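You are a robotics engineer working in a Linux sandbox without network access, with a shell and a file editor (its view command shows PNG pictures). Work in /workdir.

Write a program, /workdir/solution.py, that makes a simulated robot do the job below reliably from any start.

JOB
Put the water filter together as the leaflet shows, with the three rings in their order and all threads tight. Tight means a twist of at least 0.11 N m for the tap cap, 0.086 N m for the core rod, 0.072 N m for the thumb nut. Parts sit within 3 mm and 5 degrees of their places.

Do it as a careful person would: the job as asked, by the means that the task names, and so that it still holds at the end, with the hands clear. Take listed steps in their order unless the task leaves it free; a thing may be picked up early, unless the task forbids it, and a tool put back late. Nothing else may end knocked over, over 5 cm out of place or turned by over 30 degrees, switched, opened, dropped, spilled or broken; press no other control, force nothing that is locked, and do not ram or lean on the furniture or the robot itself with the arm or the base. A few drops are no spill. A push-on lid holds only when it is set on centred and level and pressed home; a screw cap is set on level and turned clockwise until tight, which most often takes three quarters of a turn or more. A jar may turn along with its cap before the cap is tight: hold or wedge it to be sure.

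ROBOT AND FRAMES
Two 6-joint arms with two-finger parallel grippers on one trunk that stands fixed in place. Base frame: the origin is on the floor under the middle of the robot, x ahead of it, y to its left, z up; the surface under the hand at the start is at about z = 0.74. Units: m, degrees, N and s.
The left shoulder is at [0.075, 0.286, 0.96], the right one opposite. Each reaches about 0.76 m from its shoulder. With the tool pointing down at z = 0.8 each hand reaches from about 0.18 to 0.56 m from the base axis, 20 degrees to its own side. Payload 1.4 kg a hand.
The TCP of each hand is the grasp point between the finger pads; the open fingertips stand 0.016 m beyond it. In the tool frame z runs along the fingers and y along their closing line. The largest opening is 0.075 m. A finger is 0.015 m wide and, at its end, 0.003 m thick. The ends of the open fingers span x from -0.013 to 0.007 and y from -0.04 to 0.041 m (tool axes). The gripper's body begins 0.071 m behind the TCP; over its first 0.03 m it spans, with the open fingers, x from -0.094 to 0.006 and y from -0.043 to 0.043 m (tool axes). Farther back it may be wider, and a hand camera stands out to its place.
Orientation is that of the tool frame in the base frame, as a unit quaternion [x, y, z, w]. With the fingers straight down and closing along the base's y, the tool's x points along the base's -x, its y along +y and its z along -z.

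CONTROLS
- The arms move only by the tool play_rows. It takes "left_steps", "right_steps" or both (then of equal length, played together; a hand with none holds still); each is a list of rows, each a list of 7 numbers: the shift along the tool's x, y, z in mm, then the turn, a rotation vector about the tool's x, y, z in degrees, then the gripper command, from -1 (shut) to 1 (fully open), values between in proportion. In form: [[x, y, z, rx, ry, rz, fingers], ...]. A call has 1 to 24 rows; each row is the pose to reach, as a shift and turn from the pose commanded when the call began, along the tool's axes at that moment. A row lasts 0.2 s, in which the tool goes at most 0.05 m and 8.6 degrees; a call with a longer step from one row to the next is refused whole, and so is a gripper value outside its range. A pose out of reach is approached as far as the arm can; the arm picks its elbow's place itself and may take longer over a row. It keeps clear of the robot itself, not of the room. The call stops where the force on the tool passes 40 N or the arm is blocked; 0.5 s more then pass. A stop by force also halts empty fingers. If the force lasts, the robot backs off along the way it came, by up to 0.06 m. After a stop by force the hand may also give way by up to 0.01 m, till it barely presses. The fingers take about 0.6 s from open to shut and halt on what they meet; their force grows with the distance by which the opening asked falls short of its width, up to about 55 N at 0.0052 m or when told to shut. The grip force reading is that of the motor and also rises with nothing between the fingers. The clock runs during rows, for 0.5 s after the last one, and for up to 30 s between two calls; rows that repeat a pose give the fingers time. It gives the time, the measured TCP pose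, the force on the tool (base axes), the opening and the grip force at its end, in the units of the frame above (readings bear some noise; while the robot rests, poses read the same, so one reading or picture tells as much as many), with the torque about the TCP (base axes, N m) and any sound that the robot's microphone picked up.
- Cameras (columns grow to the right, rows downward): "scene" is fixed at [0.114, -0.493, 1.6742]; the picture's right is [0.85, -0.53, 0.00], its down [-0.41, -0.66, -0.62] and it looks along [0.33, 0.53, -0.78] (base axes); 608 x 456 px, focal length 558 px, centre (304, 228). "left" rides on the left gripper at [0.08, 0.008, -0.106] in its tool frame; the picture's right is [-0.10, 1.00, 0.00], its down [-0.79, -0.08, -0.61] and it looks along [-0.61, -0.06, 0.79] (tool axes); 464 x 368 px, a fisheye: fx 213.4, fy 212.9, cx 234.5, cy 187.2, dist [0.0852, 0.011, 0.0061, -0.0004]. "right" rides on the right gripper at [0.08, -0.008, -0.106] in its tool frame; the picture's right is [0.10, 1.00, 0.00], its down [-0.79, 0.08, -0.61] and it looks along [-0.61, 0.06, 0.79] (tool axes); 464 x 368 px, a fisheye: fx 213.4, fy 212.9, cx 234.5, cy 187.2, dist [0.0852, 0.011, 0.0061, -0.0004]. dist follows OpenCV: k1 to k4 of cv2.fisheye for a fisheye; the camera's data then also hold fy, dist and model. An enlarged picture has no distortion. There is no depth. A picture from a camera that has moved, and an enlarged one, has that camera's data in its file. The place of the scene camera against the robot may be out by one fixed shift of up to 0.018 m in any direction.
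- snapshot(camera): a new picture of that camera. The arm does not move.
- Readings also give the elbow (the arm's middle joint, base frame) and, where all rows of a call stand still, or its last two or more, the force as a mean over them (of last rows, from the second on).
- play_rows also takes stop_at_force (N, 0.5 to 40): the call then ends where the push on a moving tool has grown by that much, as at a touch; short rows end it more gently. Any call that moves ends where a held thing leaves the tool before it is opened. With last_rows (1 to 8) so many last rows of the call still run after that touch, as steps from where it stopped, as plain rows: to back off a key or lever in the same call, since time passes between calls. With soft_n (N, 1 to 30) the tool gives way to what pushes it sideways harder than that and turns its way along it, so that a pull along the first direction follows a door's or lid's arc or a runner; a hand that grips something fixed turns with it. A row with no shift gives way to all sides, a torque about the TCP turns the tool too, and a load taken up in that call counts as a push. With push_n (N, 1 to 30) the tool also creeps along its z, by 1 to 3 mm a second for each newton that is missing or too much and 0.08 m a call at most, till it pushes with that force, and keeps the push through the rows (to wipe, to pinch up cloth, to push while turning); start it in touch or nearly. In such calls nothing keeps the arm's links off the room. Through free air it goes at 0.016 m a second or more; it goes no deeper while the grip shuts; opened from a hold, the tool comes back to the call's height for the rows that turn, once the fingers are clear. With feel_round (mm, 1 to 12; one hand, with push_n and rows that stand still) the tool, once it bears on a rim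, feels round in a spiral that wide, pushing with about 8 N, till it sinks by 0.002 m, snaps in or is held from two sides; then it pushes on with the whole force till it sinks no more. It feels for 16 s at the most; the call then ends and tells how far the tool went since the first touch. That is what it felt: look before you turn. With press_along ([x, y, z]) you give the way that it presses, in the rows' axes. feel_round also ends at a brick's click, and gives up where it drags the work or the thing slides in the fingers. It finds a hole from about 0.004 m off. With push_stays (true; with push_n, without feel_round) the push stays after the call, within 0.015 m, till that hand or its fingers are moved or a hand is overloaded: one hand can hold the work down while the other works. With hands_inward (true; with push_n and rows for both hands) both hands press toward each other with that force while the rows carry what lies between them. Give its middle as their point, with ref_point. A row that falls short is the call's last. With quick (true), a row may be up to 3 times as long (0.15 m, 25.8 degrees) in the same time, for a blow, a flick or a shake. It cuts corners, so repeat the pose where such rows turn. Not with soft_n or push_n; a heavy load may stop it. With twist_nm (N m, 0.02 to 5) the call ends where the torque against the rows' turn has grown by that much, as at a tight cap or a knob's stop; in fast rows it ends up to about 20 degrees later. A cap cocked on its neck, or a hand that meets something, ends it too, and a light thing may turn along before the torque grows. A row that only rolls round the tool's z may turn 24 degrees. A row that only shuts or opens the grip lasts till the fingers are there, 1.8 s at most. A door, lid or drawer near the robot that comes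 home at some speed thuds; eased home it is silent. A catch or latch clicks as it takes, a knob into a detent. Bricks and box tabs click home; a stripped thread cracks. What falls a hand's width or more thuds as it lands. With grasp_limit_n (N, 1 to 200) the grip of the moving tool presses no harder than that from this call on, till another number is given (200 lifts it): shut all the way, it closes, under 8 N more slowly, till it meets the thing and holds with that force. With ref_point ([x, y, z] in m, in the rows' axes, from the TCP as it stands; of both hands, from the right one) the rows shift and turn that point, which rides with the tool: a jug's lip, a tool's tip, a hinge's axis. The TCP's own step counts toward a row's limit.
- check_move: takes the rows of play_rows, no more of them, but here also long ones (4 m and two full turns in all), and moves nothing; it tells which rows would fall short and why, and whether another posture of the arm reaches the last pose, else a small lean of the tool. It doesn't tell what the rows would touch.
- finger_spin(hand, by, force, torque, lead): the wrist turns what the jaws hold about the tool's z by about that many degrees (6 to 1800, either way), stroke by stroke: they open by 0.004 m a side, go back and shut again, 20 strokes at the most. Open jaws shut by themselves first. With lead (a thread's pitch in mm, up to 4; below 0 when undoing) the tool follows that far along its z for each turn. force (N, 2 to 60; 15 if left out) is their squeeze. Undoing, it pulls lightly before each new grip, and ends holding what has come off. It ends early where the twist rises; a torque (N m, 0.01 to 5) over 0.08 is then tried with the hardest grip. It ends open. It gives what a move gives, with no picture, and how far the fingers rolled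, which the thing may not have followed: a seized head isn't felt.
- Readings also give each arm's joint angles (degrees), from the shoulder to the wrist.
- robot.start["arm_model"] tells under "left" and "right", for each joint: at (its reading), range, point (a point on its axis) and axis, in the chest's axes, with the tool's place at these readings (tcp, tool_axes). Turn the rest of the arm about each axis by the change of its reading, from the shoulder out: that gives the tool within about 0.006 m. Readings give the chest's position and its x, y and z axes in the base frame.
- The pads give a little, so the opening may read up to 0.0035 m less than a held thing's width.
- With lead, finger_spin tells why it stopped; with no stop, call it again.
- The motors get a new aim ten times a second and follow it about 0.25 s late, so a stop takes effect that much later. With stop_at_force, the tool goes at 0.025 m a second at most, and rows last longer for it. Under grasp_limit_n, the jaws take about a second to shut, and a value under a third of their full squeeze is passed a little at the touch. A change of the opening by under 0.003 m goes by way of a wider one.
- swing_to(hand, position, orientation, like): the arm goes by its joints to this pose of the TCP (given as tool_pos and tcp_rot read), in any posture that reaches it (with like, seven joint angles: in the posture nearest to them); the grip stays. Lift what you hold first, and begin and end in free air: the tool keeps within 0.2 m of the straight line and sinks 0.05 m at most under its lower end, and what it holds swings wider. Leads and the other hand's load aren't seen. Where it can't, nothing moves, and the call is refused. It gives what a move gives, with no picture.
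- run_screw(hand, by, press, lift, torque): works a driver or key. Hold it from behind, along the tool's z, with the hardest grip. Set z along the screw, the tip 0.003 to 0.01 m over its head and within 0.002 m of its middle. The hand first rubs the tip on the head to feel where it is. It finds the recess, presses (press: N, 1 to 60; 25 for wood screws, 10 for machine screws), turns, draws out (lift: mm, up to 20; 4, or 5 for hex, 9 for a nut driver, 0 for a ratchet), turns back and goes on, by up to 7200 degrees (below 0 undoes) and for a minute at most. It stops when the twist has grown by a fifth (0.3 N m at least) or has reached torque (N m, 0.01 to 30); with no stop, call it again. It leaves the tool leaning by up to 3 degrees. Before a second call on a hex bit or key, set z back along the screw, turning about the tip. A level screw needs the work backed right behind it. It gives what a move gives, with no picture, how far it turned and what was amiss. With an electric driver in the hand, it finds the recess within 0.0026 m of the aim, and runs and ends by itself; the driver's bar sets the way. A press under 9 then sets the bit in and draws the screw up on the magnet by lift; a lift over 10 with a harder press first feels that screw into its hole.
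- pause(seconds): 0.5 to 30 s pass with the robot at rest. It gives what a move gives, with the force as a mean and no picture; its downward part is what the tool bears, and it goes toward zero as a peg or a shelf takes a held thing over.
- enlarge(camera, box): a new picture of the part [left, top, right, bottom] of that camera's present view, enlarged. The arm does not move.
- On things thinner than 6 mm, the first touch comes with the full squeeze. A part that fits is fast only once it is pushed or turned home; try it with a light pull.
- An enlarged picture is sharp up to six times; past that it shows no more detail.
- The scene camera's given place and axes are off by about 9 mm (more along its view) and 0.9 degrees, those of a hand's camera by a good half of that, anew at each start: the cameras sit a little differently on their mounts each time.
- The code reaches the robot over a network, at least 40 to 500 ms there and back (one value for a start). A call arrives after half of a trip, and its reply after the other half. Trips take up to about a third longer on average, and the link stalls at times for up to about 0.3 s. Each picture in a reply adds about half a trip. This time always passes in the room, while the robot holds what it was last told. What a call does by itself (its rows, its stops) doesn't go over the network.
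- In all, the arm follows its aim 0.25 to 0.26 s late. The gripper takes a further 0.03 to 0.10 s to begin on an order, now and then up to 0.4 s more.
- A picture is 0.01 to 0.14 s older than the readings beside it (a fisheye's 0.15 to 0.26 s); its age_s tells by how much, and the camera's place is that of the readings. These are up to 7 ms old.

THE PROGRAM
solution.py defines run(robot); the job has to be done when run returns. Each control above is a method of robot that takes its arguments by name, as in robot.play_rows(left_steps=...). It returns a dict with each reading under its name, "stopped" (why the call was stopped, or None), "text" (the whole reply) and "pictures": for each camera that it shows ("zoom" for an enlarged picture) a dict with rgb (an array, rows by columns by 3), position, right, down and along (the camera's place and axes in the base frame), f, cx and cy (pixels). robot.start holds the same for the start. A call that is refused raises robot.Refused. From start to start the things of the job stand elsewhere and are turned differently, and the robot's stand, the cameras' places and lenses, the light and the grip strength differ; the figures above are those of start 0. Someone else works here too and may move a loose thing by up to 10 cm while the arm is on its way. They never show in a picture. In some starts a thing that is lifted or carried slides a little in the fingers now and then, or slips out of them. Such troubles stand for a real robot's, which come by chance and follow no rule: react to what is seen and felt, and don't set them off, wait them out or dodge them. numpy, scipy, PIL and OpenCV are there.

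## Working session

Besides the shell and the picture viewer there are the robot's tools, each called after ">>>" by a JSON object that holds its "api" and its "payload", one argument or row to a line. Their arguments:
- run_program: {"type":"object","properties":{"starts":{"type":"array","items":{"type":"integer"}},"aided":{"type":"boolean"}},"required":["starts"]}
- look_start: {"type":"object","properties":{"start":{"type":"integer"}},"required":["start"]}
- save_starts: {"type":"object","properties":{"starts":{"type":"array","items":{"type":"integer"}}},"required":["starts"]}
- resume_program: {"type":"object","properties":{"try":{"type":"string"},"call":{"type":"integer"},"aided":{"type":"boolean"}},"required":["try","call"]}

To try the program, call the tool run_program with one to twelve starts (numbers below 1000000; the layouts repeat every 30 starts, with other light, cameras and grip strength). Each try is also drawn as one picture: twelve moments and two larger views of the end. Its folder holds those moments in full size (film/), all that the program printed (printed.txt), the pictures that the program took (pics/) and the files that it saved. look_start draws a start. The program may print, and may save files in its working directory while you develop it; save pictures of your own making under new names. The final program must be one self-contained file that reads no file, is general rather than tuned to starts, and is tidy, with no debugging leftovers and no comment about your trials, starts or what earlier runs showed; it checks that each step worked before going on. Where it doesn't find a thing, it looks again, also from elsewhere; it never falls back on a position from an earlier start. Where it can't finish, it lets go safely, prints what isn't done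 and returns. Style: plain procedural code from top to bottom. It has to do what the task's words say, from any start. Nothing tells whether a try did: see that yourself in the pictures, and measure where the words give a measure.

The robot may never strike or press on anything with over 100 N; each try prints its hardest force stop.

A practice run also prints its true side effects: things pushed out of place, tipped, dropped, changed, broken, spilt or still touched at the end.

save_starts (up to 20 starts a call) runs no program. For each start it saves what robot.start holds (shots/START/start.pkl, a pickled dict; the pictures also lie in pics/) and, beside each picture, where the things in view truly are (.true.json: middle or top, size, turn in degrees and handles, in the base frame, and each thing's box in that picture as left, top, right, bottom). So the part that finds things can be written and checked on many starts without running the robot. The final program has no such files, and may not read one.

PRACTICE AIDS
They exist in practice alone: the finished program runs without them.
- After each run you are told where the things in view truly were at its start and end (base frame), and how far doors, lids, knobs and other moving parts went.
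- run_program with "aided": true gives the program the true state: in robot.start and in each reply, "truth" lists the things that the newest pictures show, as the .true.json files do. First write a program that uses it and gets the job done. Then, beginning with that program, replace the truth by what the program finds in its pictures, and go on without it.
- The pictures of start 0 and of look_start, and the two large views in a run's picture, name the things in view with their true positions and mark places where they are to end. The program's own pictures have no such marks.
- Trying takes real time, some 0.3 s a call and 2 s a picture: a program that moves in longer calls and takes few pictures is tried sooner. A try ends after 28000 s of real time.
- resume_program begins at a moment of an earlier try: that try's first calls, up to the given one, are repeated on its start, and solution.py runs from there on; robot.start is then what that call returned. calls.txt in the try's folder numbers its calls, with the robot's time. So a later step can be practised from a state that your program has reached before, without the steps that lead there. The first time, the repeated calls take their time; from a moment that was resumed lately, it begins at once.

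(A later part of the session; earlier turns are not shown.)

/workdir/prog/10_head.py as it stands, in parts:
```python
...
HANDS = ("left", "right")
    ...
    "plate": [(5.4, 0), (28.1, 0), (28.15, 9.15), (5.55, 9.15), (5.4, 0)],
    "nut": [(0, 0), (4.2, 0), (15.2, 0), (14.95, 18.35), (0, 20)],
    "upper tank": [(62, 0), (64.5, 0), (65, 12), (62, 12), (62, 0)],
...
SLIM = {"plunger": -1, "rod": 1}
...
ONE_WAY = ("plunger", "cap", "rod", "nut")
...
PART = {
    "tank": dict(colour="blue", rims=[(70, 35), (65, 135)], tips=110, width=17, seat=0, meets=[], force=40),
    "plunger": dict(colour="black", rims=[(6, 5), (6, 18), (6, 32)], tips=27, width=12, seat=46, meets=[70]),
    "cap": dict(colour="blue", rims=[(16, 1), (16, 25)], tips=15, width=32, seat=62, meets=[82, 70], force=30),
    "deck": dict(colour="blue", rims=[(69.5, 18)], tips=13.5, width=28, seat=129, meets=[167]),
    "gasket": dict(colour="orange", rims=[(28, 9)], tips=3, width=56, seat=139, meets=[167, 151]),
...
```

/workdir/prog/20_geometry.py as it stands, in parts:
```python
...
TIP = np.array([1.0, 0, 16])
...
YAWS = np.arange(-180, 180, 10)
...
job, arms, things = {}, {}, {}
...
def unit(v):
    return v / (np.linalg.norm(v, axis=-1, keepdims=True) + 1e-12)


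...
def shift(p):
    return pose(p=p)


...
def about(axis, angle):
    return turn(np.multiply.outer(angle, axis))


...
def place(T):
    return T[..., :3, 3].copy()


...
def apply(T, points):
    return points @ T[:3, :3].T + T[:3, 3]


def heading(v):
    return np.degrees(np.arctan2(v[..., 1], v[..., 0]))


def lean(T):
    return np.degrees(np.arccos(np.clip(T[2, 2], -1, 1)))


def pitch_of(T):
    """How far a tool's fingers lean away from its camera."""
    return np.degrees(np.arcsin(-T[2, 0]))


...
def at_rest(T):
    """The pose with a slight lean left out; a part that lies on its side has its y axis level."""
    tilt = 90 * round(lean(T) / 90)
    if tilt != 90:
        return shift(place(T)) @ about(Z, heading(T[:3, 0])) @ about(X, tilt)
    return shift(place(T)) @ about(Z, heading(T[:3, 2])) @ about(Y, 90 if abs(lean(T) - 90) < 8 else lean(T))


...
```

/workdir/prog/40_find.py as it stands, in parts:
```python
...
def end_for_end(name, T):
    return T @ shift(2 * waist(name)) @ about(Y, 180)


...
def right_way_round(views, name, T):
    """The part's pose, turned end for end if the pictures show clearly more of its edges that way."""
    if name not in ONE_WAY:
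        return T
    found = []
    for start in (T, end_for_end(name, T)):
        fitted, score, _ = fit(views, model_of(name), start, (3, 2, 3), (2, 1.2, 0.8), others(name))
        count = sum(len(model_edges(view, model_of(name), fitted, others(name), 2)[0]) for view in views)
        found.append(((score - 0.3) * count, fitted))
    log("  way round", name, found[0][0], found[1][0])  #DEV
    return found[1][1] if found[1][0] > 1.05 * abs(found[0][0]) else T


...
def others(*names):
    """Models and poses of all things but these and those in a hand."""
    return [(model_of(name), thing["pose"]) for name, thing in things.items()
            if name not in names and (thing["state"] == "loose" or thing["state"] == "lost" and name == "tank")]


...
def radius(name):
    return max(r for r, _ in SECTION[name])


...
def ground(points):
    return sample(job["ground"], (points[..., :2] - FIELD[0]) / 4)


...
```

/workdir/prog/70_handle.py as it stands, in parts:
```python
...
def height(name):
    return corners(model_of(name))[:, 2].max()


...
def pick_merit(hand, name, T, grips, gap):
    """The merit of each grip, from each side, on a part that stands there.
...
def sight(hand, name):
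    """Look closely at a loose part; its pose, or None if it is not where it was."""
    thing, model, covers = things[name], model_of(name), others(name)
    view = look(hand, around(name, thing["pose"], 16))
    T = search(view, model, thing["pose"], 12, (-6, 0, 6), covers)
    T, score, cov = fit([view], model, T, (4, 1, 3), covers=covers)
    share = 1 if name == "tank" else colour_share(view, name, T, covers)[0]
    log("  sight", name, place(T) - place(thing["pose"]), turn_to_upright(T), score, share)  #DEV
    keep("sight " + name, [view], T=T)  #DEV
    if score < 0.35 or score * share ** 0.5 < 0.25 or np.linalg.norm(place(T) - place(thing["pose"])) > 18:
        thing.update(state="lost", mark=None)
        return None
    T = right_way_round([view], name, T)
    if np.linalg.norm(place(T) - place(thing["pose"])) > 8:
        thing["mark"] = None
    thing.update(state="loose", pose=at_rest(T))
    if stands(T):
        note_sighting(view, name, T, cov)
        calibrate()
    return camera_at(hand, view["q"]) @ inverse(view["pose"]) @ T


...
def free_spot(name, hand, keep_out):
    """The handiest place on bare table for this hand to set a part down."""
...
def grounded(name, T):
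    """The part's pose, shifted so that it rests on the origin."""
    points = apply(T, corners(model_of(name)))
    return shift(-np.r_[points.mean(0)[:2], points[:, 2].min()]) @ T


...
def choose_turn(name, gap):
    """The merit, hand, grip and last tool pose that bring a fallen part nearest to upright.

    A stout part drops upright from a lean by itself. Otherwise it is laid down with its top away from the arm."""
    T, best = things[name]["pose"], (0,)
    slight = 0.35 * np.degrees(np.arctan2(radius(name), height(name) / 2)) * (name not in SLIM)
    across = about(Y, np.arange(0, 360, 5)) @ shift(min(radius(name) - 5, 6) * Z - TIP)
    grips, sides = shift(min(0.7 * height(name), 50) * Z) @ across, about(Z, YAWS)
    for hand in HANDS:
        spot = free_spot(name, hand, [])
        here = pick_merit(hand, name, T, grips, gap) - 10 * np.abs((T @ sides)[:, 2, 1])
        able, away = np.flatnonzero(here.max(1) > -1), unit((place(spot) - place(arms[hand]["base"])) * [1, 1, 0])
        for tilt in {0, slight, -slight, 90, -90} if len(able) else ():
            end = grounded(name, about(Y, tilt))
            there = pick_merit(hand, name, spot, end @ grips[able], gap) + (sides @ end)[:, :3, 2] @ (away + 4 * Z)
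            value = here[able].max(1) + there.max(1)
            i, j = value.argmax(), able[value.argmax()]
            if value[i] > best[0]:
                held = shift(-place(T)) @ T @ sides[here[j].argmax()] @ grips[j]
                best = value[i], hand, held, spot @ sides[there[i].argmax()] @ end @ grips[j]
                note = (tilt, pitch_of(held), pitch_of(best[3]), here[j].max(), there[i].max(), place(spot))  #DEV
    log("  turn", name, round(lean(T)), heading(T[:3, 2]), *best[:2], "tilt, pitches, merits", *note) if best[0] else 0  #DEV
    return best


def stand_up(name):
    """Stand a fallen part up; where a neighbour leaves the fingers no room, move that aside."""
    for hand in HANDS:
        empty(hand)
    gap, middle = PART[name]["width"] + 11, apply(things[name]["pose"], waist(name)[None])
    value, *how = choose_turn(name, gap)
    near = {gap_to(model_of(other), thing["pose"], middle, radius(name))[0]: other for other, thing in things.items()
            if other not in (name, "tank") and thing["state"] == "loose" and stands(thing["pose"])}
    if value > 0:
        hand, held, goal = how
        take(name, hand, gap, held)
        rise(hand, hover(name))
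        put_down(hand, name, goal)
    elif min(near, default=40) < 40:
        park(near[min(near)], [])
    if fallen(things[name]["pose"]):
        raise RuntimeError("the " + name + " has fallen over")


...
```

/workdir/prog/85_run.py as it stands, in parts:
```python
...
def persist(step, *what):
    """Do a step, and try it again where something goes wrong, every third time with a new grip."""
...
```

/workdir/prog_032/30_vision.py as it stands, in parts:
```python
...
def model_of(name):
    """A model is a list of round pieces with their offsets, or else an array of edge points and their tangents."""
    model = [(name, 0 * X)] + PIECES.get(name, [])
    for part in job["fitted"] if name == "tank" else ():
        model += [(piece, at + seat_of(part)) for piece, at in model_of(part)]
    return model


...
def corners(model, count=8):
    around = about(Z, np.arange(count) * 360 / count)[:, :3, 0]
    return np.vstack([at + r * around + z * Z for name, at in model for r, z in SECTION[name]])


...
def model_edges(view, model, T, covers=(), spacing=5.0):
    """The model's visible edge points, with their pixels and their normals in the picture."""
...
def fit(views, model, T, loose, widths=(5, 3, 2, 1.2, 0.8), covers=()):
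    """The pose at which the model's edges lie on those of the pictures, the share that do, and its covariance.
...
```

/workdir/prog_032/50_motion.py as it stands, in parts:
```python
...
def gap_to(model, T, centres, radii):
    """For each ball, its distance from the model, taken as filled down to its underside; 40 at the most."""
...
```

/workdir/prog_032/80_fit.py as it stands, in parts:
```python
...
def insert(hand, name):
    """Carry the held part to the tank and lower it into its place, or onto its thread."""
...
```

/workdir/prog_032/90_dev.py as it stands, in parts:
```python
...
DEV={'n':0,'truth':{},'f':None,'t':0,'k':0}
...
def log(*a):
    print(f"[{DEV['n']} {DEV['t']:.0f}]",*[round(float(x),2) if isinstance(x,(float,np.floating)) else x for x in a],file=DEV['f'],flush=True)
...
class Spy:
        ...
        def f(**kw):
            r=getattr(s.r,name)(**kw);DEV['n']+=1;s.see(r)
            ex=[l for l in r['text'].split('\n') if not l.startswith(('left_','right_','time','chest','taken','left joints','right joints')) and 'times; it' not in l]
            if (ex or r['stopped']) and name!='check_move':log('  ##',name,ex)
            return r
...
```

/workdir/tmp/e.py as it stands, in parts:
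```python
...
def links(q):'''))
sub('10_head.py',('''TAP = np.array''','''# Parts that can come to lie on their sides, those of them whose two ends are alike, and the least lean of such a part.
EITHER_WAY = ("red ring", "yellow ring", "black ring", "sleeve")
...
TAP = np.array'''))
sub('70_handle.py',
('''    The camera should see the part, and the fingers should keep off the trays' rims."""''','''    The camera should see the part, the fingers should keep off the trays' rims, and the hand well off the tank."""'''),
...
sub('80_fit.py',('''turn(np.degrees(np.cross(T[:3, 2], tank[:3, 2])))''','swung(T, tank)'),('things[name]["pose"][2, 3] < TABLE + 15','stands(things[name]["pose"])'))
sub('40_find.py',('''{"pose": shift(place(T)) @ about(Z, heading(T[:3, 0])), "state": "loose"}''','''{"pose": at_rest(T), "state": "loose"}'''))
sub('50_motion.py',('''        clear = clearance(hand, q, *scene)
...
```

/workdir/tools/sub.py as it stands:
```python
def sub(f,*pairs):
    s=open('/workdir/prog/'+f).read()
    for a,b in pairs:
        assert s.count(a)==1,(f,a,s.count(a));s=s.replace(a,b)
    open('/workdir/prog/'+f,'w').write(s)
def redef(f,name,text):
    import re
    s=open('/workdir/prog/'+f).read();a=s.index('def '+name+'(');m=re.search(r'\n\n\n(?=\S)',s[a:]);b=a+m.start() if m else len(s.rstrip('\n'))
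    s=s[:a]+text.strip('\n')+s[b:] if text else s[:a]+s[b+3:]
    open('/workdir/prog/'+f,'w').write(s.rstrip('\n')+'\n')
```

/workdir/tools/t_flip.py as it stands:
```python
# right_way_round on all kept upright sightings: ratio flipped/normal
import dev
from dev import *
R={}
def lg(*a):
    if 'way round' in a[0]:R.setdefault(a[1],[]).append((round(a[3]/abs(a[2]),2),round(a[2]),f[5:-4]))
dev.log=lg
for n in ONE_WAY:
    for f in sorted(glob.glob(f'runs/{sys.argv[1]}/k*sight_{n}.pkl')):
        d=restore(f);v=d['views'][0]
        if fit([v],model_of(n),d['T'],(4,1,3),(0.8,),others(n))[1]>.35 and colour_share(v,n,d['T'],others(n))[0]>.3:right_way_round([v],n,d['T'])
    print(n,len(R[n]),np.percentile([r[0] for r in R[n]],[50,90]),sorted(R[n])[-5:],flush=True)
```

View /workdir/tmp/m.png

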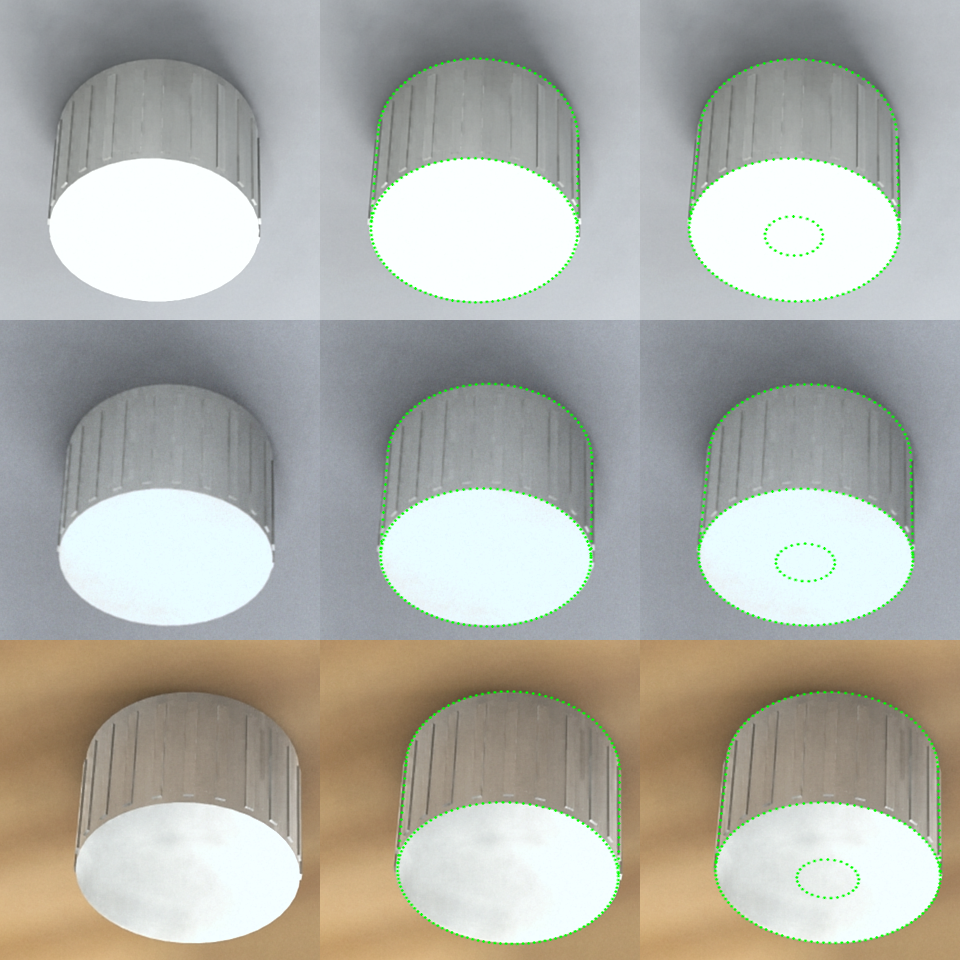

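```bash
cd /workdir && python - <<'E'
import sys;sys.path.insert(0,'tools')
from sub import *
sub('10_head.py',('(4.2, 0), (15.2, 0), (14.95, 18.35)','(4.2, 0), (15.05, 0), (15.05, 18.35)'))
sub('40_find.py',('''        found.append(((score - 0.3) * count, fitted))
    log("  way round", name, found[0][0], found[1][0])  #DEV
    return found[1][1] if found[1][0] > 1.05 * abs(found[0][0]) else T''','''        found.append((score - 0.45) * count)
    log("  way round", name, 100 * (found[1] - found[0]) / (count + 1))  #DEV
    return fitted if found[1] > found[0] + 0.012 * count else T'''))
sub('70_handle.py',('''    T = right_way_round([view], name, T)
''','''    if thing.get("has fallen"):
        T = right_way_round([view], name, T)
'''),('''    gap, middle = PART[name]["width"] + 11, apply''','''    things[name]["has fallen"] = True
    gap, middle = PART[name]["width"] + 11, apply'''))
s=open('tools/t_flip.py').read().replace("(round(a[3]/abs(a[2]),2),round(a[2]),f[5:-4])","(round(a[2],1),f[5:-4])");open('tools/t_flip.py','w').write(s)
E
cat > exp/mock_fall.py <<'E'
def experiment(robot):
    import sys
    rng=np.random.default_rng(int(sys.argv[1]));globals()['right_way_round']=lambda v,n,T:T
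    persist(place_tank);lg=log
    globals()['log']=lambda *a:print('    ',*[round(float(x),1) if isinstance(x,(float,np.floating)) else x for x in a]) if a[0] in('  turn','  park','TROUBLE','   tight way') else 0
    for n,tilt in [(n,90) for n in ('plunger','plunger','rod','rod','sleeve','cap','nut','red ring')]+[('cap',180),('nut',180)]:
        while 1:
            p=np.r_[rng.uniform(240,600),rng.uniform(-500,100),740.];g=ground(p[None])[0]
            T=shift(p+4*Z*(g<0))@about(Z,rng.uniform(0,360))@grounded(n,about(Y,tilt))
            if min(gap_to(m,P,apply(T,corners(model_of(n),16)),0).min() for m,P in others(n))>2:break
        old=things[n];things[n]=dict(pose=at_rest(T),state='loose');print(n,tilt,p[:2].round(),round(heading(T[:3,2])));t=time.time()
        try:persist(lambda:0)
        except RuntimeError as e:print('   FAILED',e);things[n]=old
E
(python tools/t_flip.py '03[01]*' > tmp/a.txt 2>&1 &  for l in 0 5 11; do python tools/mock.py $l exp/mock_fall.py; done > tmp/b.txt 2>&1; wait); cat tmp/a.txt tmp/b.txt | sed 's/np.float64//g; s/tilt, pitches, merits//'
```

```text
plunger 33 [-25.1  -19.92] [((-20.0), '031_start270/k0080_sight_plunger'), ((-19.9), '031_start287/k0063_sight_plunger'), ((-16.1), '030_start251/k0074_sight_plunger'), ((-13.8), '030_start152/k0072_sight_plunger'), ((-7.9), '030_start214/k0058_sight_plunger')]
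cap 26 [-13.05 -12.1 ] [((-12.5), '031_start270/k0101_sight_cap'), ((-12.3), '031_start121/k0096_sight_cap'), ((-11.9), '030_start163/k0077_sight_cap'), ((-11.9), '030_start220/k0098_sight_cap'), ((-11.7), '030_start166/k0109_sight_cap')]
rod 23 [-1.   5.1] [((3.1), '030_start251/k0251_sight_rod'), ((3.9), '030_start216/k0288_sight_rod'), ((5.4), '030_start151/k0276_sight_rod'), ((6.2), '030_start220/k0360_sight_rod'), ((9.2), '031_start121/k0356_sight_rod')]
nut 25 [-7.8  -7.06] [((-7.4), '030_start166/k0562_sight_nut'), ((-7.3), '030_start152/k0595_sight_nut'), ((-6.9), '030_start251/k0579_sight_nut'), ((-6.1), '031_start270/k0048_sight_nut'), ((-5.3), '031_start270/k0060_sight_nut')]
plunger 90 [ 469. -338.] 15
       turn plunger 90 14.8 5.0 right  90 0.0 0.0 2.0 3.0 [ 420. -370.  740.]
     TROUBLE the plunger has fallen over
       turn plunger 90 -10.0 5.0 right  90 10.0 10.0 2.0 3.0 [ 400. -380.  740.]
     TROUBLE the plunger has fallen over
       turn plunger 90 -10.0 5.0 right  90 10.0 10.0 2.0 3.0 [ 400. -380.  740.]
     TROUBLE the plunger has fallen over
       turn plunger 90 -10.0 5.0 right  90 10.0 10.0 2.0 3.0 [ 400. -380.  740.]
     TROUBLE the plunger has fallen over
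       turn plunger 90 -10.0 5.0 right  90 10.0 10.0 2.0 3.0 [ 400. -380.  740.]
     TROUBLE the plunger has fallen over
       turn plunger 90 -10.0 5.0 right  90 10.0 10.0 2.0 3.0 [ 400. -380.  740.]
     TROUBLE the plunger has fallen over
       turn plunger 90 -10.0 5.0 right  90 10.0 10.0 2.0 3.0 [ 400. -380.  740.]
     TROUBLE the plunger has fallen over
       turn plunger 90 -10.0 5.0 right  90 10.0 10.0 2.0 3.0 [ 400. -380.  740.]
     TROUBLE the plunger has fallen over
       turn plunger 90 -10.0 5.0 right  90 10.0 10.0 2.0 3.0 [ 400. -380.  740.]
     TROUBLE the plunger has fallen over
   FAILED the plunger has fallen over
plunger 90 [246. -12.] -31
       turn plunger 90 -31.4 3.2 right  -90 20.0 20.0 1.2 2.0 [ 400. -380.  740.]
     TROUBLE the plunger has fallen over
       turn plunger 90 -90.0 4.9 right  90 -15.0 -15.0 1.9 3.0 [ 400. -380.  740.]
     TROUBLE the plunger has fallen over
       turn plunger 90 -10.0 5.0 right  90 10.0 10.0 2.0 3.0 [ 400. -380.  740.]
     TROUBLE the plunger has fallen over
       turn plunger 90 -10.0 5.0 right  90 10.0 10.0 2.0 3.0 [ 400. -380.  740.]
     TROUBLE the plunger has fallen over
       turn plunger 90 -10.0 5.0 right  90 10.0 10.0 2.0 3.0 [ 400. -380.  740.]
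     TROUBLE the plunger has fallen over
       turn plunger 90 -10.0 5.0 right  90 10.0 10.0 2.0 3.0 [ 400. -380.  740.]
     TROUBLE the plunger has fallen over
       turn plunger 90 -10.0 5.0 right  90 10.0 10.0 2.0 3.0 [ 400. -380.  740.]
     TROUBLE the plunger has fallen over
       turn plunger 90 -10.0 5.0 right  90 10.0 10.0 2.0 3.0 [ 400. -380.  740.]
     TROUBLE the plunger has fallen over
       turn plunger 90 -10.0 5.0 right  90 10.0 10.0 2.0 3.0 [ 400. -380.  740.]
     TROUBLE the plunger has fallen over
   FAILED the plunger has fallen over
rod 90 [458. -62.] -164
       turn rod 90 -164.3 3.8 right  -90 -0.0 -0.0 1.6 2.2 [ 410. -370.  740.]
     TROUBLE the rod has fallen over
       turn rod 90 -80.0 7.0 right  0 -30.0 60.0 1.1 6.0 [ 400. -380.  740.]
rod 90 [577. -10.] 1
     TROUBLE the rod has fallen over
     TROUBLE the rod has fallen over
     TROUBLE the rod has fallen over
     TROUBLE the rod has fallen over
     TROUBLE the rod has fallen over
     TROUBLE the rod has fallen over
     TROUBLE the rod has fallen over
     TROUBLE the rod has fallen over
     TROUBLE the rod has fallen over
   FAILED the rod has fallen over
sleeve 90 [ 549. -480.] -97
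       turn sleeve 90 -97.3 5.6 right  -14.3 24.6 -50.7 -0.2 5.8 [ 420. -550.  740.]
cap 90 [303.  18.] -165
     TROUBLE the cap has fallen over
     TROUBLE the cap has fallen over
     TROUBLE the cap has fallen over
     TROUBLE the cap has fallen over
     TROUBLE the cap has fallen over
     TROUBLE the cap has fallen over
     TROUBLE the cap has fallen over
     TROUBLE the cap has fallen over
     TROUBLE the cap has fallen over
   FAILED the cap has fallen over
nut 90 [ 348. -246.] 10
       turn nut 90 10.2 5.0 right  90 15.0 15.0 2.0 3.0 [ 280. -530.  740.]
     TROUBLE the nut has fallen over
       turn nut 90 -50.0 7.9 right  19.7 -25.0 45.3 1.8 6.0 [ 280. -530.  740.]
red ring 90 [285. -98.] -127
       turn red ring 90 -127.0 4.8 left  90 -5.0 -5.0 1.8 3.0 [290. 540. 740.]
     TROUBLE the red ring has fallen over
       turn red ring 90 50.0 8.0 left  23.0 -20.0 47.0 2.0 6.0 [280. 540. 740.]
cap 180 [ 462. -270.] -1
       park yellow ring right [ 320. -450.  740.]
     TROUBLE the cap has fallen over
     TROUBLE the cap has fallen over
     TROUBLE the cap has fallen over
     TROUBLE the cap has fallen over
     TROUBLE the cap has fallen over
     TROUBLE the cap has fallen over
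     TROUBLE the cap has fallen over
     TROUBLE the cap has fallen over
     TROUBLE the cap has fallen over
   FAILED the cap has fallen over
nut 180 [593. -89.] -126
     TROUBLE the nut has fallen over
     TROUBLE the nut has fallen over
     TROUBLE the nut has fallen over
     TROUBLE the nut has fallen over
     TROUBLE the nut has fallen over
     TROUBLE the nut has fallen over
     TROUBLE the nut has fallen over
     TROUBLE the nut has fallen over
     TROUBLE the nut has fallen over
   FAILED the nut has fallen over
plunger 90 [530. -15.] -174
     TROUBLE the plunger has fallen over
     TROUBLE the plunger has fallen over
     TROUBLE the plunger has fallen over
     TROUBLE the plunger has fallen over
     TROUBLE the plunger has fallen over
     TROUBLE the plunger has fallen over
     TROUBLE the plunger has fallen over
     TROUBLE the plunger has fallen over
     TROUBLE the plunger has fallen over
   FAILED the plunger has fallen over
plunger 90 [ 343. -468.] 138
       turn plunger 90 138.0 4.3 right  -90 -20.0 -20.0 2.0 2.3 [ 350. -520.  740.]
     TROUBLE the plunger has fallen over
       turn plunger 90 -100.0 5.0 right  90 -15.0 -15.0 2.0 3.0 [ 350. -520.  740.]
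     TROUBLE the plunger has fallen over
       turn plunger 90 -40.0 5.0 right  90 -15.0 -15.0 2.0 3.0 [ 340. -520.  740.]
     TROUBLE the plunger has fallen over
       turn plunger 90 -40.0 5.0 right  90 -15.0 -15.0 2.0 3.0 [ 340. -520.  740.]
     TROUBLE the plunger has fallen over
       turn plunger 90 -40.0 5.0 right  90 -15.0 -15.0 2.0 3.0 [ 340. -520.  740.]
     TROUBLE the plunger has fallen over
       turn plunger 90 -40.0 5.0 right  90 -15.0 -15.0 2.0 3.0 [ 340. -520.  740.]
     TROUBLE the plunger has fallen over
       turn plunger 90 -40.0 5.0 right  90 -15.0 -15.0 2.0 3.0 [ 340. -520.  740.]
     TROUBLE the plunger has fallen over
       turn plunger 90 -40.0 5.0 right  90 -15.0 -15.0 2.0 3.0 [ 340. -520.  740.]
     TROUBLE the plunger has fallen over
       turn plunger 90 -40.0 5.0 right  90 -15.0 -15.0 2.0 3.0 [ 340. -520.  740.]
     TROUBLE the plunger has fallen over
   FAILED the plunger has fallen over
rod 90 [ 387. -473.] 18
       turn rod 90 17.6 5.0 right  90 -5.0 -5.0 2.0 3.0 [ 340. -520.  740.]
     TROUBLE the rod has fallen over
       turn rod 90 -40.0 5.0 right  90 -15.0 -15.0 2.0 3.0 [ 340. -520.  740.]
     TROUBLE the rod has fallen over
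       turn rod 90 -40.0 5.0 right  90 -15.0 -15.0 2.0 3.0 [ 340. -520.  740.]
     TROUBLE the rod has fallen over
       turn rod 90 -40.0 5.0 right  90 -15.0 -15.0 2.0 3.0 [ 340. -520.  740.]
     TROUBLE the rod has fallen over
       turn rod 90 -40.0 5.0 right  90 -15.0 -15.0 2.0 3.0 [ 340. -520.  740.]
     TROUBLE the rod has fallen over
       turn rod 90 -40.0 5.0 right  90 -15.0 -15.0 2.0 3.0 [ 340. -520.  740.]
     TROUBLE the rod has fallen over
       turn rod 90 -40.0 5.0 right  90 -15.0 -15.0 2.0 3.0 [ 340. -520.  740.]
     TROUBLE the rod has fallen over
       turn rod 90 -40.0 5.0 right  90 -15.0 -15.0 2.0 3.0 [ 340. -520.  740.]
     TROUBLE the rod has fallen over
       turn rod 90 -40.0 5.0 right  90 -15.0 -15.0 2.0 3.0 [ 340. -520.  740.]
     TROUBLE the rod has fallen over
   FAILED the rod has fallen over
rod 90 [ 600. -109.] 84
       turn rod 90 84.4 4.4 right  90 45.0 45.0 1.4 3.0 [ 350. -520.  740.]
     TROUBLE the rod has fallen over
       turn rod 90 -30.0 5.0 right  90 0.0 0.0 2.0 3.0 [ 330. -530.  740.]
     TROUBLE the rod has fallen over
       turn rod 90 -40.0 5.0 right  90 15.0 15.0 2.0 3.0 [ 310. -540.  740.]
     TROUBLE the rod has fallen over
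       turn rod 90 -40.0 5.0 right  90 10.0 10.0 2.0 3.0 [ 310. -540.  740.]
     TROUBLE the rod has fallen over
       turn rod 90 -40.0 5.0 right  90 10.0 10.0 2.0 3.0 [ 310. -540.  740.]
     TROUBLE the rod has fallen over
       turn rod 90 -40.0 5.0 right  90 10.0 10.0 2.0 3.0 [ 310. -540.  740.]
     TROUBLE the rod has fallen over
       turn rod 90 -40.0 5.0 right  90 10.0 10.0 2.0 3.0 [ 310. -540.  740.]
     TROUBLE the rod has fallen over
       turn rod 90 -40.0 5.0 right  90 10.0 10.0 2.0 3.0 [ 310. -540.  740.]
     TROUBLE the rod has fallen over
       turn rod 90 -40.0 5.0 right  90 10.0 10.0 2.0 3.0 [ 310. -540.  740.]
     TROUBLE the rod has fallen over
   FAILED the rod has fallen over
sleeve 90 [ 544. -265.] 177
       turn sleeve 90 177.5 7.9 right  0 45.0 -45.0 1.9 5.9 [ 350. -530.  740.]
cap 90 [ 484. -464.] -160
       turn cap 90 -160.0 3.4 right  -90 -5.0 -5.0 1.2 2.2 [ 460. -520.  740.]
     TROUBLE the cap has fallen over
       turn cap 90 -100.0 7.1 right  17.5 -20.0 52.5 1.7 5.4 [ 460. -520.  740.]
nut 90 [485.  22.] 82
       turn nut 90 81.8 7.3 left  19.7 -25.0 45.3 1.2 6.1 [350. 500. 740.]
red ring 90 [562.  23.] 7
     TROUBLE the red ring has fallen over
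     TROUBLE the red ring has fallen over
     TROUBLE the red ring has fallen over
     TROUBLE the red ring has fallen over
     TROUBLE the red ring has fallen over
     TROUBLE the red ring has fallen over
     TROUBLE the red ring has fallen over
     TROUBLE the red ring has fallen over
     TROUBLE the red ring has fallen over
   FAILED the red ring has fallen over
cap 180 [ 495. -499.] -179
     TROUBLE the cap has fallen over
     TROUBLE the cap has fallen over
     TROUBLE the cap has fallen over
     TROUBLE the cap has fallen over
     TROUBLE the cap has fallen over
     TROUBLE the cap has fallen over
     TROUBLE the cap has fallen over
     TROUBLE the cap has fallen over
     TROUBLE the cap has fallen over
   FAILED the cap has fallen over
nut 180 [ 397. -378.] 117
       park yellow ring right [ 460. -430.  740.]
     TROUBLE the nut has fallen over
       park gasket right [ 290. -430.  740.]
     TROUBLE the nut has fallen over
     TROUBLE the nut has fallen over
     TROUBLE the nut has fallen over
     TROUBLE the nut has fallen over
     TROUBLE the nut has fallen over
     TROUBLE the nut has fallen over
     TROUBLE the nut has fallen over
     TROUBLE the nut has fallen over
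   FAILED the nut has fallen over
plunger 90 [ 286. -200.] -143
       turn plunger 90 -143.5 4.3 right  -90 -20.0 -20.0 2.0 2.3 [ 310. -470.  740.]
     TROUBLE the plunger has fallen over
       turn plunger 90 -90.0 5.0 right  90 -20.0 -20.0 2.0 3.0 [ 310. -470.  740.]
     TROUBLE the plunger has fallen over
       turn plunger 90 -30.0 5.0 right  90 10.0 10.0 2.0 3.0 [ 310. -470.  740.]
     TROUBLE the plunger has fallen over
       turn plunger 90 -30.0 5.0 right  90 10.0 10.0 2.0 3.0 [ 310. -470.  740.]
     TROUBLE the plunger has fallen over
       turn plunger 90 -30.0 5.0 right  90 10.0 10.0 2.0 3.0 [ 310. -470.  740.]
     TROUBLE the plunger has fallen over
       turn plunger 90 -30.0 5.0 right  90 10.0 10.0 2.0 3.0 [ 310. -470.  740.]
     TROUBLE the plunger has fallen over
       turn plunger 90 -30.0 5.0 right  90 10.0 10.0 2.0 3.0 [ 310. -470.  740.]
     TROUBLE the plunger has fallen over
       turn plunger 90 -30.0 5.0 right  90 10.0 10.0 2.0 3.0 [ 310. -470.  740.]
     TROUBLE the plunger has fallen over
       turn plunger 90 -30.0 5.0 right  90 10.0 10.0 2.0 3.0 [ 310. -470.  740.]
     TROUBLE the plunger has fallen over
   FAILED the plunger has fallen over
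plunger 90 [ 250. -411.] -26
       turn plunger 90 -25.8 5.0 right  90 -10.0 -10.0 2.0 3.0 [ 310. -470.  740.]
     TROUBLE the plunger has fallen over
       turn plunger 90 -30.0 5.0 right  90 10.0 10.0 2.0 3.0 [ 310. -470.  740.]
     TROUBLE the plunger has fallen over
       turn plunger 90 -30.0 5.0 right  90 10.0 10.0 2.0 3.0 [ 310. -470.  740.]
     TROUBLE the plunger has fallen over
       turn plunger 90 -30.0 5.0 right  90 10.0 10.0 2.0 3.0 [ 310. -470.  740.]
     TROUBLE the plunger has fallen over
       turn plunger 90 -30.0 5.0 right  90 10.0 10.0 2.0 3.0 [ 310. -470.  740.]
     TROUBLE the plunger has fallen over
       turn plunger 90 -30.0 5.0 right  90 10.0 10.0 2.0 3.0 [ 310. -470.  740.]
     TROUBLE the plunger has fallen over
       turn plunger 90 -30.0 5.0 right  90 10.0 10.0 2.0 3.0 [ 310. -470.  740.]
     TROUBLE the plunger has fallen over
       turn plunger 90 -30.0 5.0 right  90 10.0 10.0 2.0 3.0 [ 310. -470.  740.]
     TROUBLE the plunger has fallen over
       turn plunger 90 -30.0 5.0 right  90 10.0 10.0 2.0 3.0 [ 310. -470.  740.]
     TROUBLE the plunger has fallen over
   FAILED the plunger has fallen over
rod 90 [ 265. -422.] -19
       turn rod 90 -18.6 4.5 right  90 -5.0 -5.0 1.5 3.0 [ 280. -540.  740.]
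     TROUBLE the rod has fallen over
       turn rod 90 -50.0 5.0 right  90 -20.0 -20.0 2.0 3.0 [ 280. -540.  740.]
     TROUBLE the rod has fallen over
       turn rod 90 -50.0 5.0 right  90 -20.0 -20.0 2.0 3.0 [ 280. -540.  740.]
     TROUBLE the rod has fallen over
       turn rod 90 -50.0 5.0 right  90 -20.0 -20.0 2.0 3.0 [ 280. -540.  740.]
     TROUBLE the rod has fallen over
       turn rod 90 -50.0 5.0 right  90 -20.0 -20.0 2.0 3.0 [ 280. -540.  740.]
     TROUBLE the rod has fallen over
       turn rod 90 -50.0 5.0 right  90 -20.0 -20.0 2.0 3.0 [ 280. -540.  740.]
     TROUBLE the rod has fallen over
       turn rod 90 -50.0 5.0 right  90 -20.0 -20.0 2.0 3.0 [ 280. -540.  740.]
     TROUBLE the rod has fallen over
       turn rod 90 -50.0 5.0 right  90 -20.0 -20.0 2.0 3.0 [ 280. -540.  740.]
     TROUBLE the rod has fallen over
       turn rod 90 -50.0 5.0 right  90 -20.0 -20.0 2.0 3.0 [ 280. -540.  740.]
     TROUBLE the rod has fallen over
   FAILED the rod has fallen over
rod 90 [ 464. -279.] -176
       turn rod 90 -175.9 7.9 right  0 45.0 -45.0 2.0 5.9 [ 490. -370.  740.]
sleeve 90 [ 479. -335.] 50
       turn sleeve 90 49.7 7.9 right  14.3 -15.0 60.7 1.8 6.1 [ 430. -530.  740.]
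cap 90 [524. -98.] -176
       turn cap 90 -175.5 7.2 right  -17.5 45.0 -27.5 1.4 5.8 [ 390. -380.  740.]
nut 90 [ 534. -171.] -7
       turn nut 90 -6.9 5.0 right  90 10.0 10.0 2.0 3.0 [ 280. -540.  740.]
     TROUBLE the nut has fallen over
       turn nut 90 -50.0 7.8 right  19.7 -25.0 45.3 1.8 6.1 [ 280. -540.  740.]
red ring 90 [ 314. -168.] 174
       turn red ring 90 174.1 3.3 right  -90 5.0 5.0 1.2 2.1 [ 520. -460.  740.]
     TROUBLE the red ring has fallen over
       turn red ring 90 -90.0 6.2 right  23.0 -19.7 47.0 0.2 6.0 [ 520. -460.  740.]
cap 180 [ 367. -145.] 85
       park black ring right [ 380. -380.  740.]
     TROUBLE the cap has fallen over
     TROUBLE the cap has fallen over
     TROUBLE the cap has fallen over
     TROUBLE the cap has fallen over
     TROUBLE the cap has fallen over
     TROUBLE the cap has fallen over
     TROUBLE the cap has fallen over
     TROUBLE the cap has fallen over
     TROUBLE the cap has fallen over
   FAILED the cap has fallen over
nut 180 [529.  20.] 46
     TROUBLE the nut has fallen over
     TROUBLE the nut has fallen over
     TROUBLE the nut has fallen over
     TROUBLE the nut has fallen over
     TROUBLE the nut has fallen over
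     TROUBLE the nut has fallen over
     TROUBLE the nut has fallen over
     TROUBLE the nut has fallen over
     TROUBLE the nut has fallen over
   FAILED the nut has fallen over
```

```bash
cd /workdir && python - <<'E'
import sys;sys.path.insert(0,'tools')
from sub import *
redef('40_find.py','right_way_round','''
def right_way_round(views, name, T):
    """The part's pose, turned end for end if the pictures show clearly more of its edges that way."""
    if name not in ONE_WAY:
        return T
    scores, counts = [], []
    for start in (T, end_for_end(name, T)):
        fitted, score, _ = fit(views, model_of(name), start, (3, 2, 3), (2, 1.2, 0.8), others(name))
        scores.append(score)
        counts.append(sum(len(model_edges(view, model_of(name), fitted, others(name), 2)[0]) for view in views))
    this, other = (np.array(scores) - 0.5 * max(scores)) * counts
    log("  way round", name, 100 * (other - this) / (counts[0] + 1))  #DEV
    return fitted if other > this + 0.012 * counts[0] else T
''')
redef('70_handle.py','choose_turn','''
def choose_turn(name, gap):
    """The merit, hand, grip and last tool pose that bring a fallen part nearest to upright.

    A stout part drops the last few degrees by itself. One that has to lie is laid with its top toward the arm."""
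    T, best, tilts = things[name]["pose"], (0,), np.array([0, 90] if name in SLIM else [0, 18, 90, 106])
    across = about(Y, np.arange(0, 360, 3)) @ shift(min(radius(name) - 5, 6) * Z - TIP)
    level = min((0.7 if lean(T) < 135 else 0.3) * height(name), 50)
    grips, sides = shift(level * Z) @ across, about(Z, YAWS)
    for hand in HANDS:
        spot = free_spot(name, hand, [])
        here = pick_merit(hand, name, T, grips, gap) - 60 / radius(name) * np.abs((T @ sides)[:, 2, 1])
        able = np.flatnonzero(here.max(1) > 0)
        top = 4 * Z + unit((place(arms[hand]["base"]) - place(spot)) * [1, 1, 0])
        for tilt in {*tilts, *-tilts} if len(able) else ():
            end = grounded(name, about(Y, tilt))
            there = pick_merit(hand, name, spot, end @ grips[able], gap) + (sides @ end)[:, :3, 2] @ top
            value = here[able].max(1) + there.max(1)
            i, j = value.argmax(), able[value.argmax()]
            if value[i] > best[0]:
                held = shift(-place(T)) @ T @ sides[here[j].argmax()] @ grips[j]
                best = value[i], hand, held, spot @ sides[there[i].argmax()] @ end @ grips[j]
                note = (tilt, pitch_of(held), pitch_of(best[3]), here[j].max(), there[i].max(), place(spot))  #DEV
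    log("  turn", name, round(lean(T)), heading(T[:3, 2]), *best[:2], "tilt, pitches, merits", *note) if best[0] else 0  #DEV
    return best
''')
E
(python tools/t_flip.py '03[01]*' > tmp/a.txt 2>&1; python tools/mock.py 11 exp/mock_fall.py >>tmp/a.txt 2>&1 ) &  (for l in 0 5; do python tools/mock.py $l exp/mock_fall.py; done > tmp/b.txt 2>&1); wait; cat tmp/a.txt tmp/b.txt | grep -v 'TROUBLE.*has fallen' | sed 's/np.float64//g; s/tilt, pitches, merits//' | cut -c1-150
```

```text
plunger 33 [-23.2  -19.12] [((-19.2), '031_start287/k0063_sight_plunger'), ((-19.1), '030_start151/k0057_sight_plunger'), ((-16.3), '030_start251/k007
cap 26 [-14.55 -12.8 ] [((-13.4), '031_start270/k0101_sight_cap'), ((-12.9), '030_start220/k0098_sight_cap'), ((-12.7), '030_start163/k0077_sight_cap'
rod 23 [-10.5  -6.1] [((-6.6), '030_start220/k0360_sight_rod'), ((-6.5), '030_start152/k0287_sight_rod'), ((-6.0), '030_start251/k0251_sight_rod'), ((
nut 25 [-8.1  -7.04] [((-7.5), '031_start281/k0538_sight_nut'), ((-7.4), '030_start166/k0562_sight_nut'), ((-6.8), '030_start251/k0579_sight_nut'), ((
plunger 90 [ 286. -200.] -143
       turn plunger 90 -143.5 5.0 right  -90 -15.0 -15.0 2.0 3.0 [ 310. -470.  740.]
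       turn plunger 90 150.0 5.0 right  -90 6.0 6.0 2.0 3.0 [ 320. -480.  740.]
       turn plunger 90 150.0 5.0 right  -90 3.0 3.0 2.0 3.0 [ 330. -490.  740.]
       turn plunger 90 150.0 5.0 right  -90 6.0 6.0 2.0 3.0 [ 350. -500.  740.]
       turn plunger 90 150.0 5.0 right  -90 6.0 6.0 2.0 3.0 [ 360. -510.  740.]
       turn plunger 90 150.0 5.0 right  -90 6.0 6.0 2.0 3.0 [ 380. -520.  740.]
       turn plunger 90 150.0 5.0 right  -90 6.0 6.0 2.0 3.0 [ 400. -530.  740.]
       turn plunger 90 150.0 5.0 right  -90 9.0 9.0 2.0 3.0 [ 420. -540.  740.]
       turn plunger 90 150.0 5.0 right  -90 12.0 12.0 2.0 3.0 [ 430. -540.  740.]
   FAILED the plunger has fallen over
plunger 90 [ 250. -411.] -26
       turn plunger 90 -25.8 4.4 right  90 -24.0 -24.0 2.0 2.4 [ 310. -470.  740.]
       turn plunger 90 90.0 5.0 right  -90 -21.0 -21.0 2.0 3.0 [ 310. -490.  740.]
       turn plunger 90 140.0 5.0 right  -90 -21.0 -21.0 2.0 3.0 [ 320. -500.  740.]
       turn plunger 90 140.0 5.0 right  -90 -18.0 -18.0 2.0 3.0 [ 330. -510.  740.]
       turn plunger 90 140.0 5.0 right  -90 -18.0 -18.0 2.0 3.0 [ 340. -520.  740.]
       turn plunger 90 140.0 5.0 right  -90 -15.0 -15.0 2.0 3.0 [ 350. -530.  740.]
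       turn plunger 90 140.0 5.0 right  -90 -12.0 -12.0 2.0 3.0 [ 360. -540.  740.]
       turn plunger 90 140.0 5.0 right  -90 -12.0 -12.0 2.0 3.0 [ 370. -540.  740.]
       turn plunger 90 140.0 5.0 right  -90 -9.0 -9.0 2.0 3.0 [ 380. -540.  740.]
   FAILED the plunger has fallen over
rod 90 [ 265. -422.] -19
       turn rod 90 -18.6 3.6 right  90 -6.0 -6.0 1.4 2.2 [ 280. -540.  740.]
       turn rod 90 70.0 7.8 right  0 36.0 -54.0 1.9 5.9 [ 280. -540.  740.]
rod 90 [ 464. -279.] -176
       turn rod 90 -175.9 7.9 right  0 45.0 -45.0 2.0 5.9 [ 490. -370.  740.]
sleeve 90 [ 479. -335.] 50
       turn sleeve 90 49.7 7.5 right  18 -12.0 60.0 2.0 5.5 [ 430. -530.  740.]
cap 90 [524. -98.] -176
       turn cap 90 -175.5 7.3 right  -18 45.0 -27.0 1.4 5.9 [ 390. -380.  740.]
nut 90 [ 534. -171.] -7
       turn nut 90 -6.9 4.1 right  90 9.0 9.0 2.0 2.2 [ 280. -540.  740.]
       turn nut 90 60.0 7.8 right  -18 45.0 -27.0 1.8 6.0 [ 280. -540.  740.]
red ring 90 [ 314. -168.] 174
       turn red ring 90 174.1 4.2 right  -90 6.0 6.0 1.2 3.0 [ 510. -470.  740.]
       turn red ring 90 160.0 7.2 right  -18 48.0 -24.0 2.0 5.2 [ 510. -470.  740.]
cap 180 [ 367. -145.] 85
       turn cap 180 174.7 3.5 right  -106 48.0 -26.0 1.9 1.5 [ 380. -380.  740.]
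       turn cap 106 140.0 6.9 right  -18 49.0 -39.0 1.3 5.6 [ 390. -390.  740.]
nut 180 [529.  20.] 46
       turn nut 180 136.4 3.3 right  -106 45.0 -29.0 1.8 1.5 [ 280. -540.  740.]
       turn nut 106 90.0 5.0 right  -90 -5.0 -21.0 2.0 3.0 [ 280. -540.  740.]
       turn nut 90 130.0 5.0 right  -90 -21.0 -21.0 2.0 3.0 [ 280. -540.  740.]
       turn nut 90 130.0 5.0 right  -90 -21.0 -21.0 2.0 3.0 [ 280. -540.  740.]
       turn nut 90 130.0 5.0 right  -90 -21.0 -21.0 2.0 3.0 [ 280. -540.  740.]
       turn nut 90 130.0 5.0 right  -90 -21.0 -21.0 2.0 3.0 [ 280. -540.  740.]
       turn nut 90 130.0 5.0 right  -90 -21.0 -21.0 2.0 3.0 [ 280. -540.  740.]
       turn nut 90 130.0 5.0 right  -90 -21.0 -21.0 2.0 3.0 [ 280. -540.  740.]
       turn nut 90 130.0 5.0 right  -90 -21.0 -21.0 2.0 3.0 [ 280. -540.  740.]
   FAILED the nut has fallen over
plunger 90 [ 469. -338.] 15
       turn plunger 90 14.8 4.2 right  90 0.0 0.0 2.0 2.2 [ 420. -370.  740.]
       turn plunger 90 100.0 4.9 right  -90 -18.0 -18.0 1.9 3.0 [ 400. -380.  740.]
       turn plunger 90 170.0 5.0 right  -90 9.0 9.0 2.0 3.0 [ 400. -380.  740.]
       turn plunger 90 170.0 5.0 right  -90 9.0 9.0 2.0 3.0 [ 400. -380.  740.]
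       turn plunger 90 170.0 5.0 right  -90 9.0 9.0 2.0 3.0 [ 400. -380.  740.]
       turn plunger 90 170.0 5.0 right  -90 9.0 9.0 2.0 3.0 [ 400. -380.  740.]
       turn plunger 90 170.0 5.0 right  -90 9.0 9.0 2.0 3.0 [ 400. -380.  740.]
       turn plunger 90 170.0 5.0 right  -90 9.0 9.0 2.0 3.0 [ 400. -380.  740.]
       turn plunger 90 170.0 5.0 right  -90 9.0 9.0 2.0 3.0 [ 400. -380.  740.]
   FAILED the plunger has fallen over
plunger 90 [246. -12.] -31
       turn plunger 90 -31.4 4.4 right  -90 21.0 21.0 1.4 3.0 [ 400. -380.  740.]
       turn plunger 90 170.0 5.0 right  -90 9.0 9.0 2.0 3.0 [ 400. -380.  740.]
       turn plunger 90 170.0 5.0 right  -90 9.0 9.0 2.0 3.0 [ 400. -380.  740.]
       turn plunger 90 170.0 5.0 right  -90 9.0 9.0 2.0 3.0 [ 400. -380.  740.]
       turn plunger 90 170.0 5.0 right  -90 9.0 9.0 2.0 3.0 [ 400. -380.  740.]
       turn plunger 90 170.0 5.0 right  -90 9.0 9.0 2.0 3.0 [ 400. -380.  740.]
       turn plunger 90 170.0 5.0 right  -90 9.0 9.0 2.0 3.0 [ 400. -380.  740.]
       turn plunger 90 170.0 5.0 right  -90 9.0 9.0 2.0 3.0 [ 400. -380.  740.]
       turn plunger 90 170.0 5.0 right  -90 9.0 9.0 2.0 3.0 [ 400. -380.  740.]
   FAILED the plunger has fallen over
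rod 90 [458. -62.] -164
       turn rod 90 -164.3 4.7 right  -90 3.0 3.0 1.7 3.0 [ 410. -370.  740.]
       turn rod 90 170.0 7.9 right  0 42.0 -48.0 2.0 5.9 [ 400. -540.  740.]
rod 90 [577. -10.] 1
   FAILED the rod has fallen over
sleeve 90 [ 549. -480.] -97
       turn sleeve 90 -97.3 6.9 right  -18 17.7 -54.0 1.3 5.5 [ 550. -380.  740.]
cap 90 [303.  18.] -165
   FAILED the cap has fallen over
nut 90 [ 348. -246.] 10
       turn nut 90 10.2 4.1 right  90 15.0 15.0 2.0 2.1 [ 400. -380.  740.]
       turn nut 90 90.0 7.8 right  -18 45.0 -27.0 1.8 6.0 [ 400. -380.  740.]
red ring 90 [285. -98.] -127
       turn red ring 90 -127.0 5.9 right  -18 26.8 -36.0 0.2 5.7 [ 280. -520.  740.]
cap 180 [ 462. -270.] -1
       turn cap 180 89.0 3.7 right  -106 48.0 -26.0 2.0 1.7 [ 330. -440.  740.]
       turn cap 106 170.0 5.0 right  -90 1.0 -15.0 2.0 3.0 [ 330. -440.  740.]
       turn cap 90 150.0 6.3 right  -18 32.4 -39.0 0.7 5.6 [ 330. -440.  740.]
nut 180 [593. -89.] -126
       turn nut 180 -35.8 3.3 right  -106 45.0 -29.0 1.9 1.4 [ 400. -380.  740.]
       turn nut 106 -140.0 5.0 right  -90 1.0 -15.0 2.0 3.0 [ 400. -380.  740.]
       turn nut 90 170.0 8.0 right  -18 45.0 -27.0 2.0 6.0 [ 400. -380.  740.]
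plunger 90 [530. -15.] -174
   FAILED the plunger has fallen over
plunger 90 [ 343. -468.] 138
       turn plunger 90 138.0 6.6 right  0 48.0 -42.0 0.9 5.7 [ 350. -520.  740.]
rod 90 [ 387. -473.] 18
       turn rod 90 17.6 4.3 right  90 -9.0 -9.0 2.0 2.3 [ 340. -440.  740.]
       turn rod 90 90.0 7.8 right  0 39.0 -51.0 1.9 5.9 [ 340. -440.  740.]
rod 90 [ 600. -109.] 84
       turn rod 90 84.4 3.8 right  -90 -27.0 -27.0 1.2 2.6 [ 350. -430.  740.]
       turn rod 90 120.0 7.9 right  0 39.0 -51.0 2.0 5.9 [ 350. -440.  740.]
sleeve 90 [ 544. -265.] 177
       turn sleeve 90 177.5 7.8 right  0 51.0 -39.0 1.9 5.9 [ 440. -530.  740.]
cap 90 [ 484. -464.] -160
       turn cap 90 -160.0 4.2 right  -90 -6.0 -6.0 1.2 3.0 [ 280. -570.  740.]
       turn cap 90 130.0 5.0 right  -90 12.0 12.0 2.0 3.0 [ 280. -570.  740.]
       turn cap 90 130.0 5.0 right  -90 12.0 12.0 2.0 3.0 [ 280. -570.  740.]
       turn cap 90 130.0 5.0 right  -90 12.0 12.0 2.0 3.0 [ 280. -570.  740.]
       turn cap 90 130.0 5.0 right  -90 12.0 12.0 2.0 3.0 [ 280. -570.  740.]
       turn cap 90 130.0 5.0 right  -90 12.0 12.0 2.0 3.0 [ 280. -570.  740.]
       turn cap 90 130.0 5.0 right  -90 12.0 12.0 2.0 3.0 [ 280. -570.  740.]
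       turn cap 90 130.0 5.0 right  -90 12.0 12.0 2.0 3.0 [ 280. -570.  740.]
       turn cap 90 130.0 5.0 right  -90 12.0 12.0 2.0 3.0 [ 280. -570.  740.]
   FAILED the cap has fallen over
nut 90 [485.  22.] 82
       turn nut 90 81.8 7.1 left  -18 41.2 -30.0 1.1 6.0 [350. 500. 740.]
red ring 90 [562.  23.] 7
       turn red ring 90 6.7 2.6 left  90 7.8 9.0 0.5 2.1 [450. 500. 740.]
       turn red ring 90 130.0 7.6 left  -18 39.0 -33.0 1.9 5.8 [450. 510. 740.]
cap 180 [ 495. -499.] -179
       turn cap 180 -88.8 3.3 right  -106 48.0 -26.0 1.8 1.5 [ 280. -570.  740.]
       turn cap 106 80.0 6.8 right  -18 49.0 -39.0 1.3 5.5 [ 280. -570.  740.]
nut 180 [ 397. -378.] 117
       turn nut 180 -153.0 3.4 right  -106 48.0 -26.0 2.0 1.4 [ 280. -490.  740.]
       turn nut 106 160.0 5.0 right  -90 -2.0 -18.0 2.0 3.0 [ 280. -490.  740.]
       turn nut 90 150.0 5.0 right  -90 -9.0 -9.0 2.0 3.0 [ 280. -490.  740.]
       turn nut 90 140.0 5.0 right  -90 3.0 3.0 2.0 3.0 [ 280. -490.  740.]
       turn nut 90 140.0 5.0 right  -90 3.0 3.0 2.0 3.0 [ 280. -490.  740.]
       turn nut 90 140.0 5.0 right  -90 3.0 3.0 2.0 3.0 [ 280. -490.  740.]
       turn nut 90 140.0 5.0 right  -90 3.0 3.0 2.0 3.0 [ 280. -490.  740.]
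       turn nut 90 140.0 5.0 right  -90 3.0 3.0 2.0 3.0 [ 280. -490.  740.]
       turn nut 90 140.0 5.0 right  -90 3.0 3.0 2.0 3.0 [ 280. -490.  740.]
   FAILED the nut has fallen over
```

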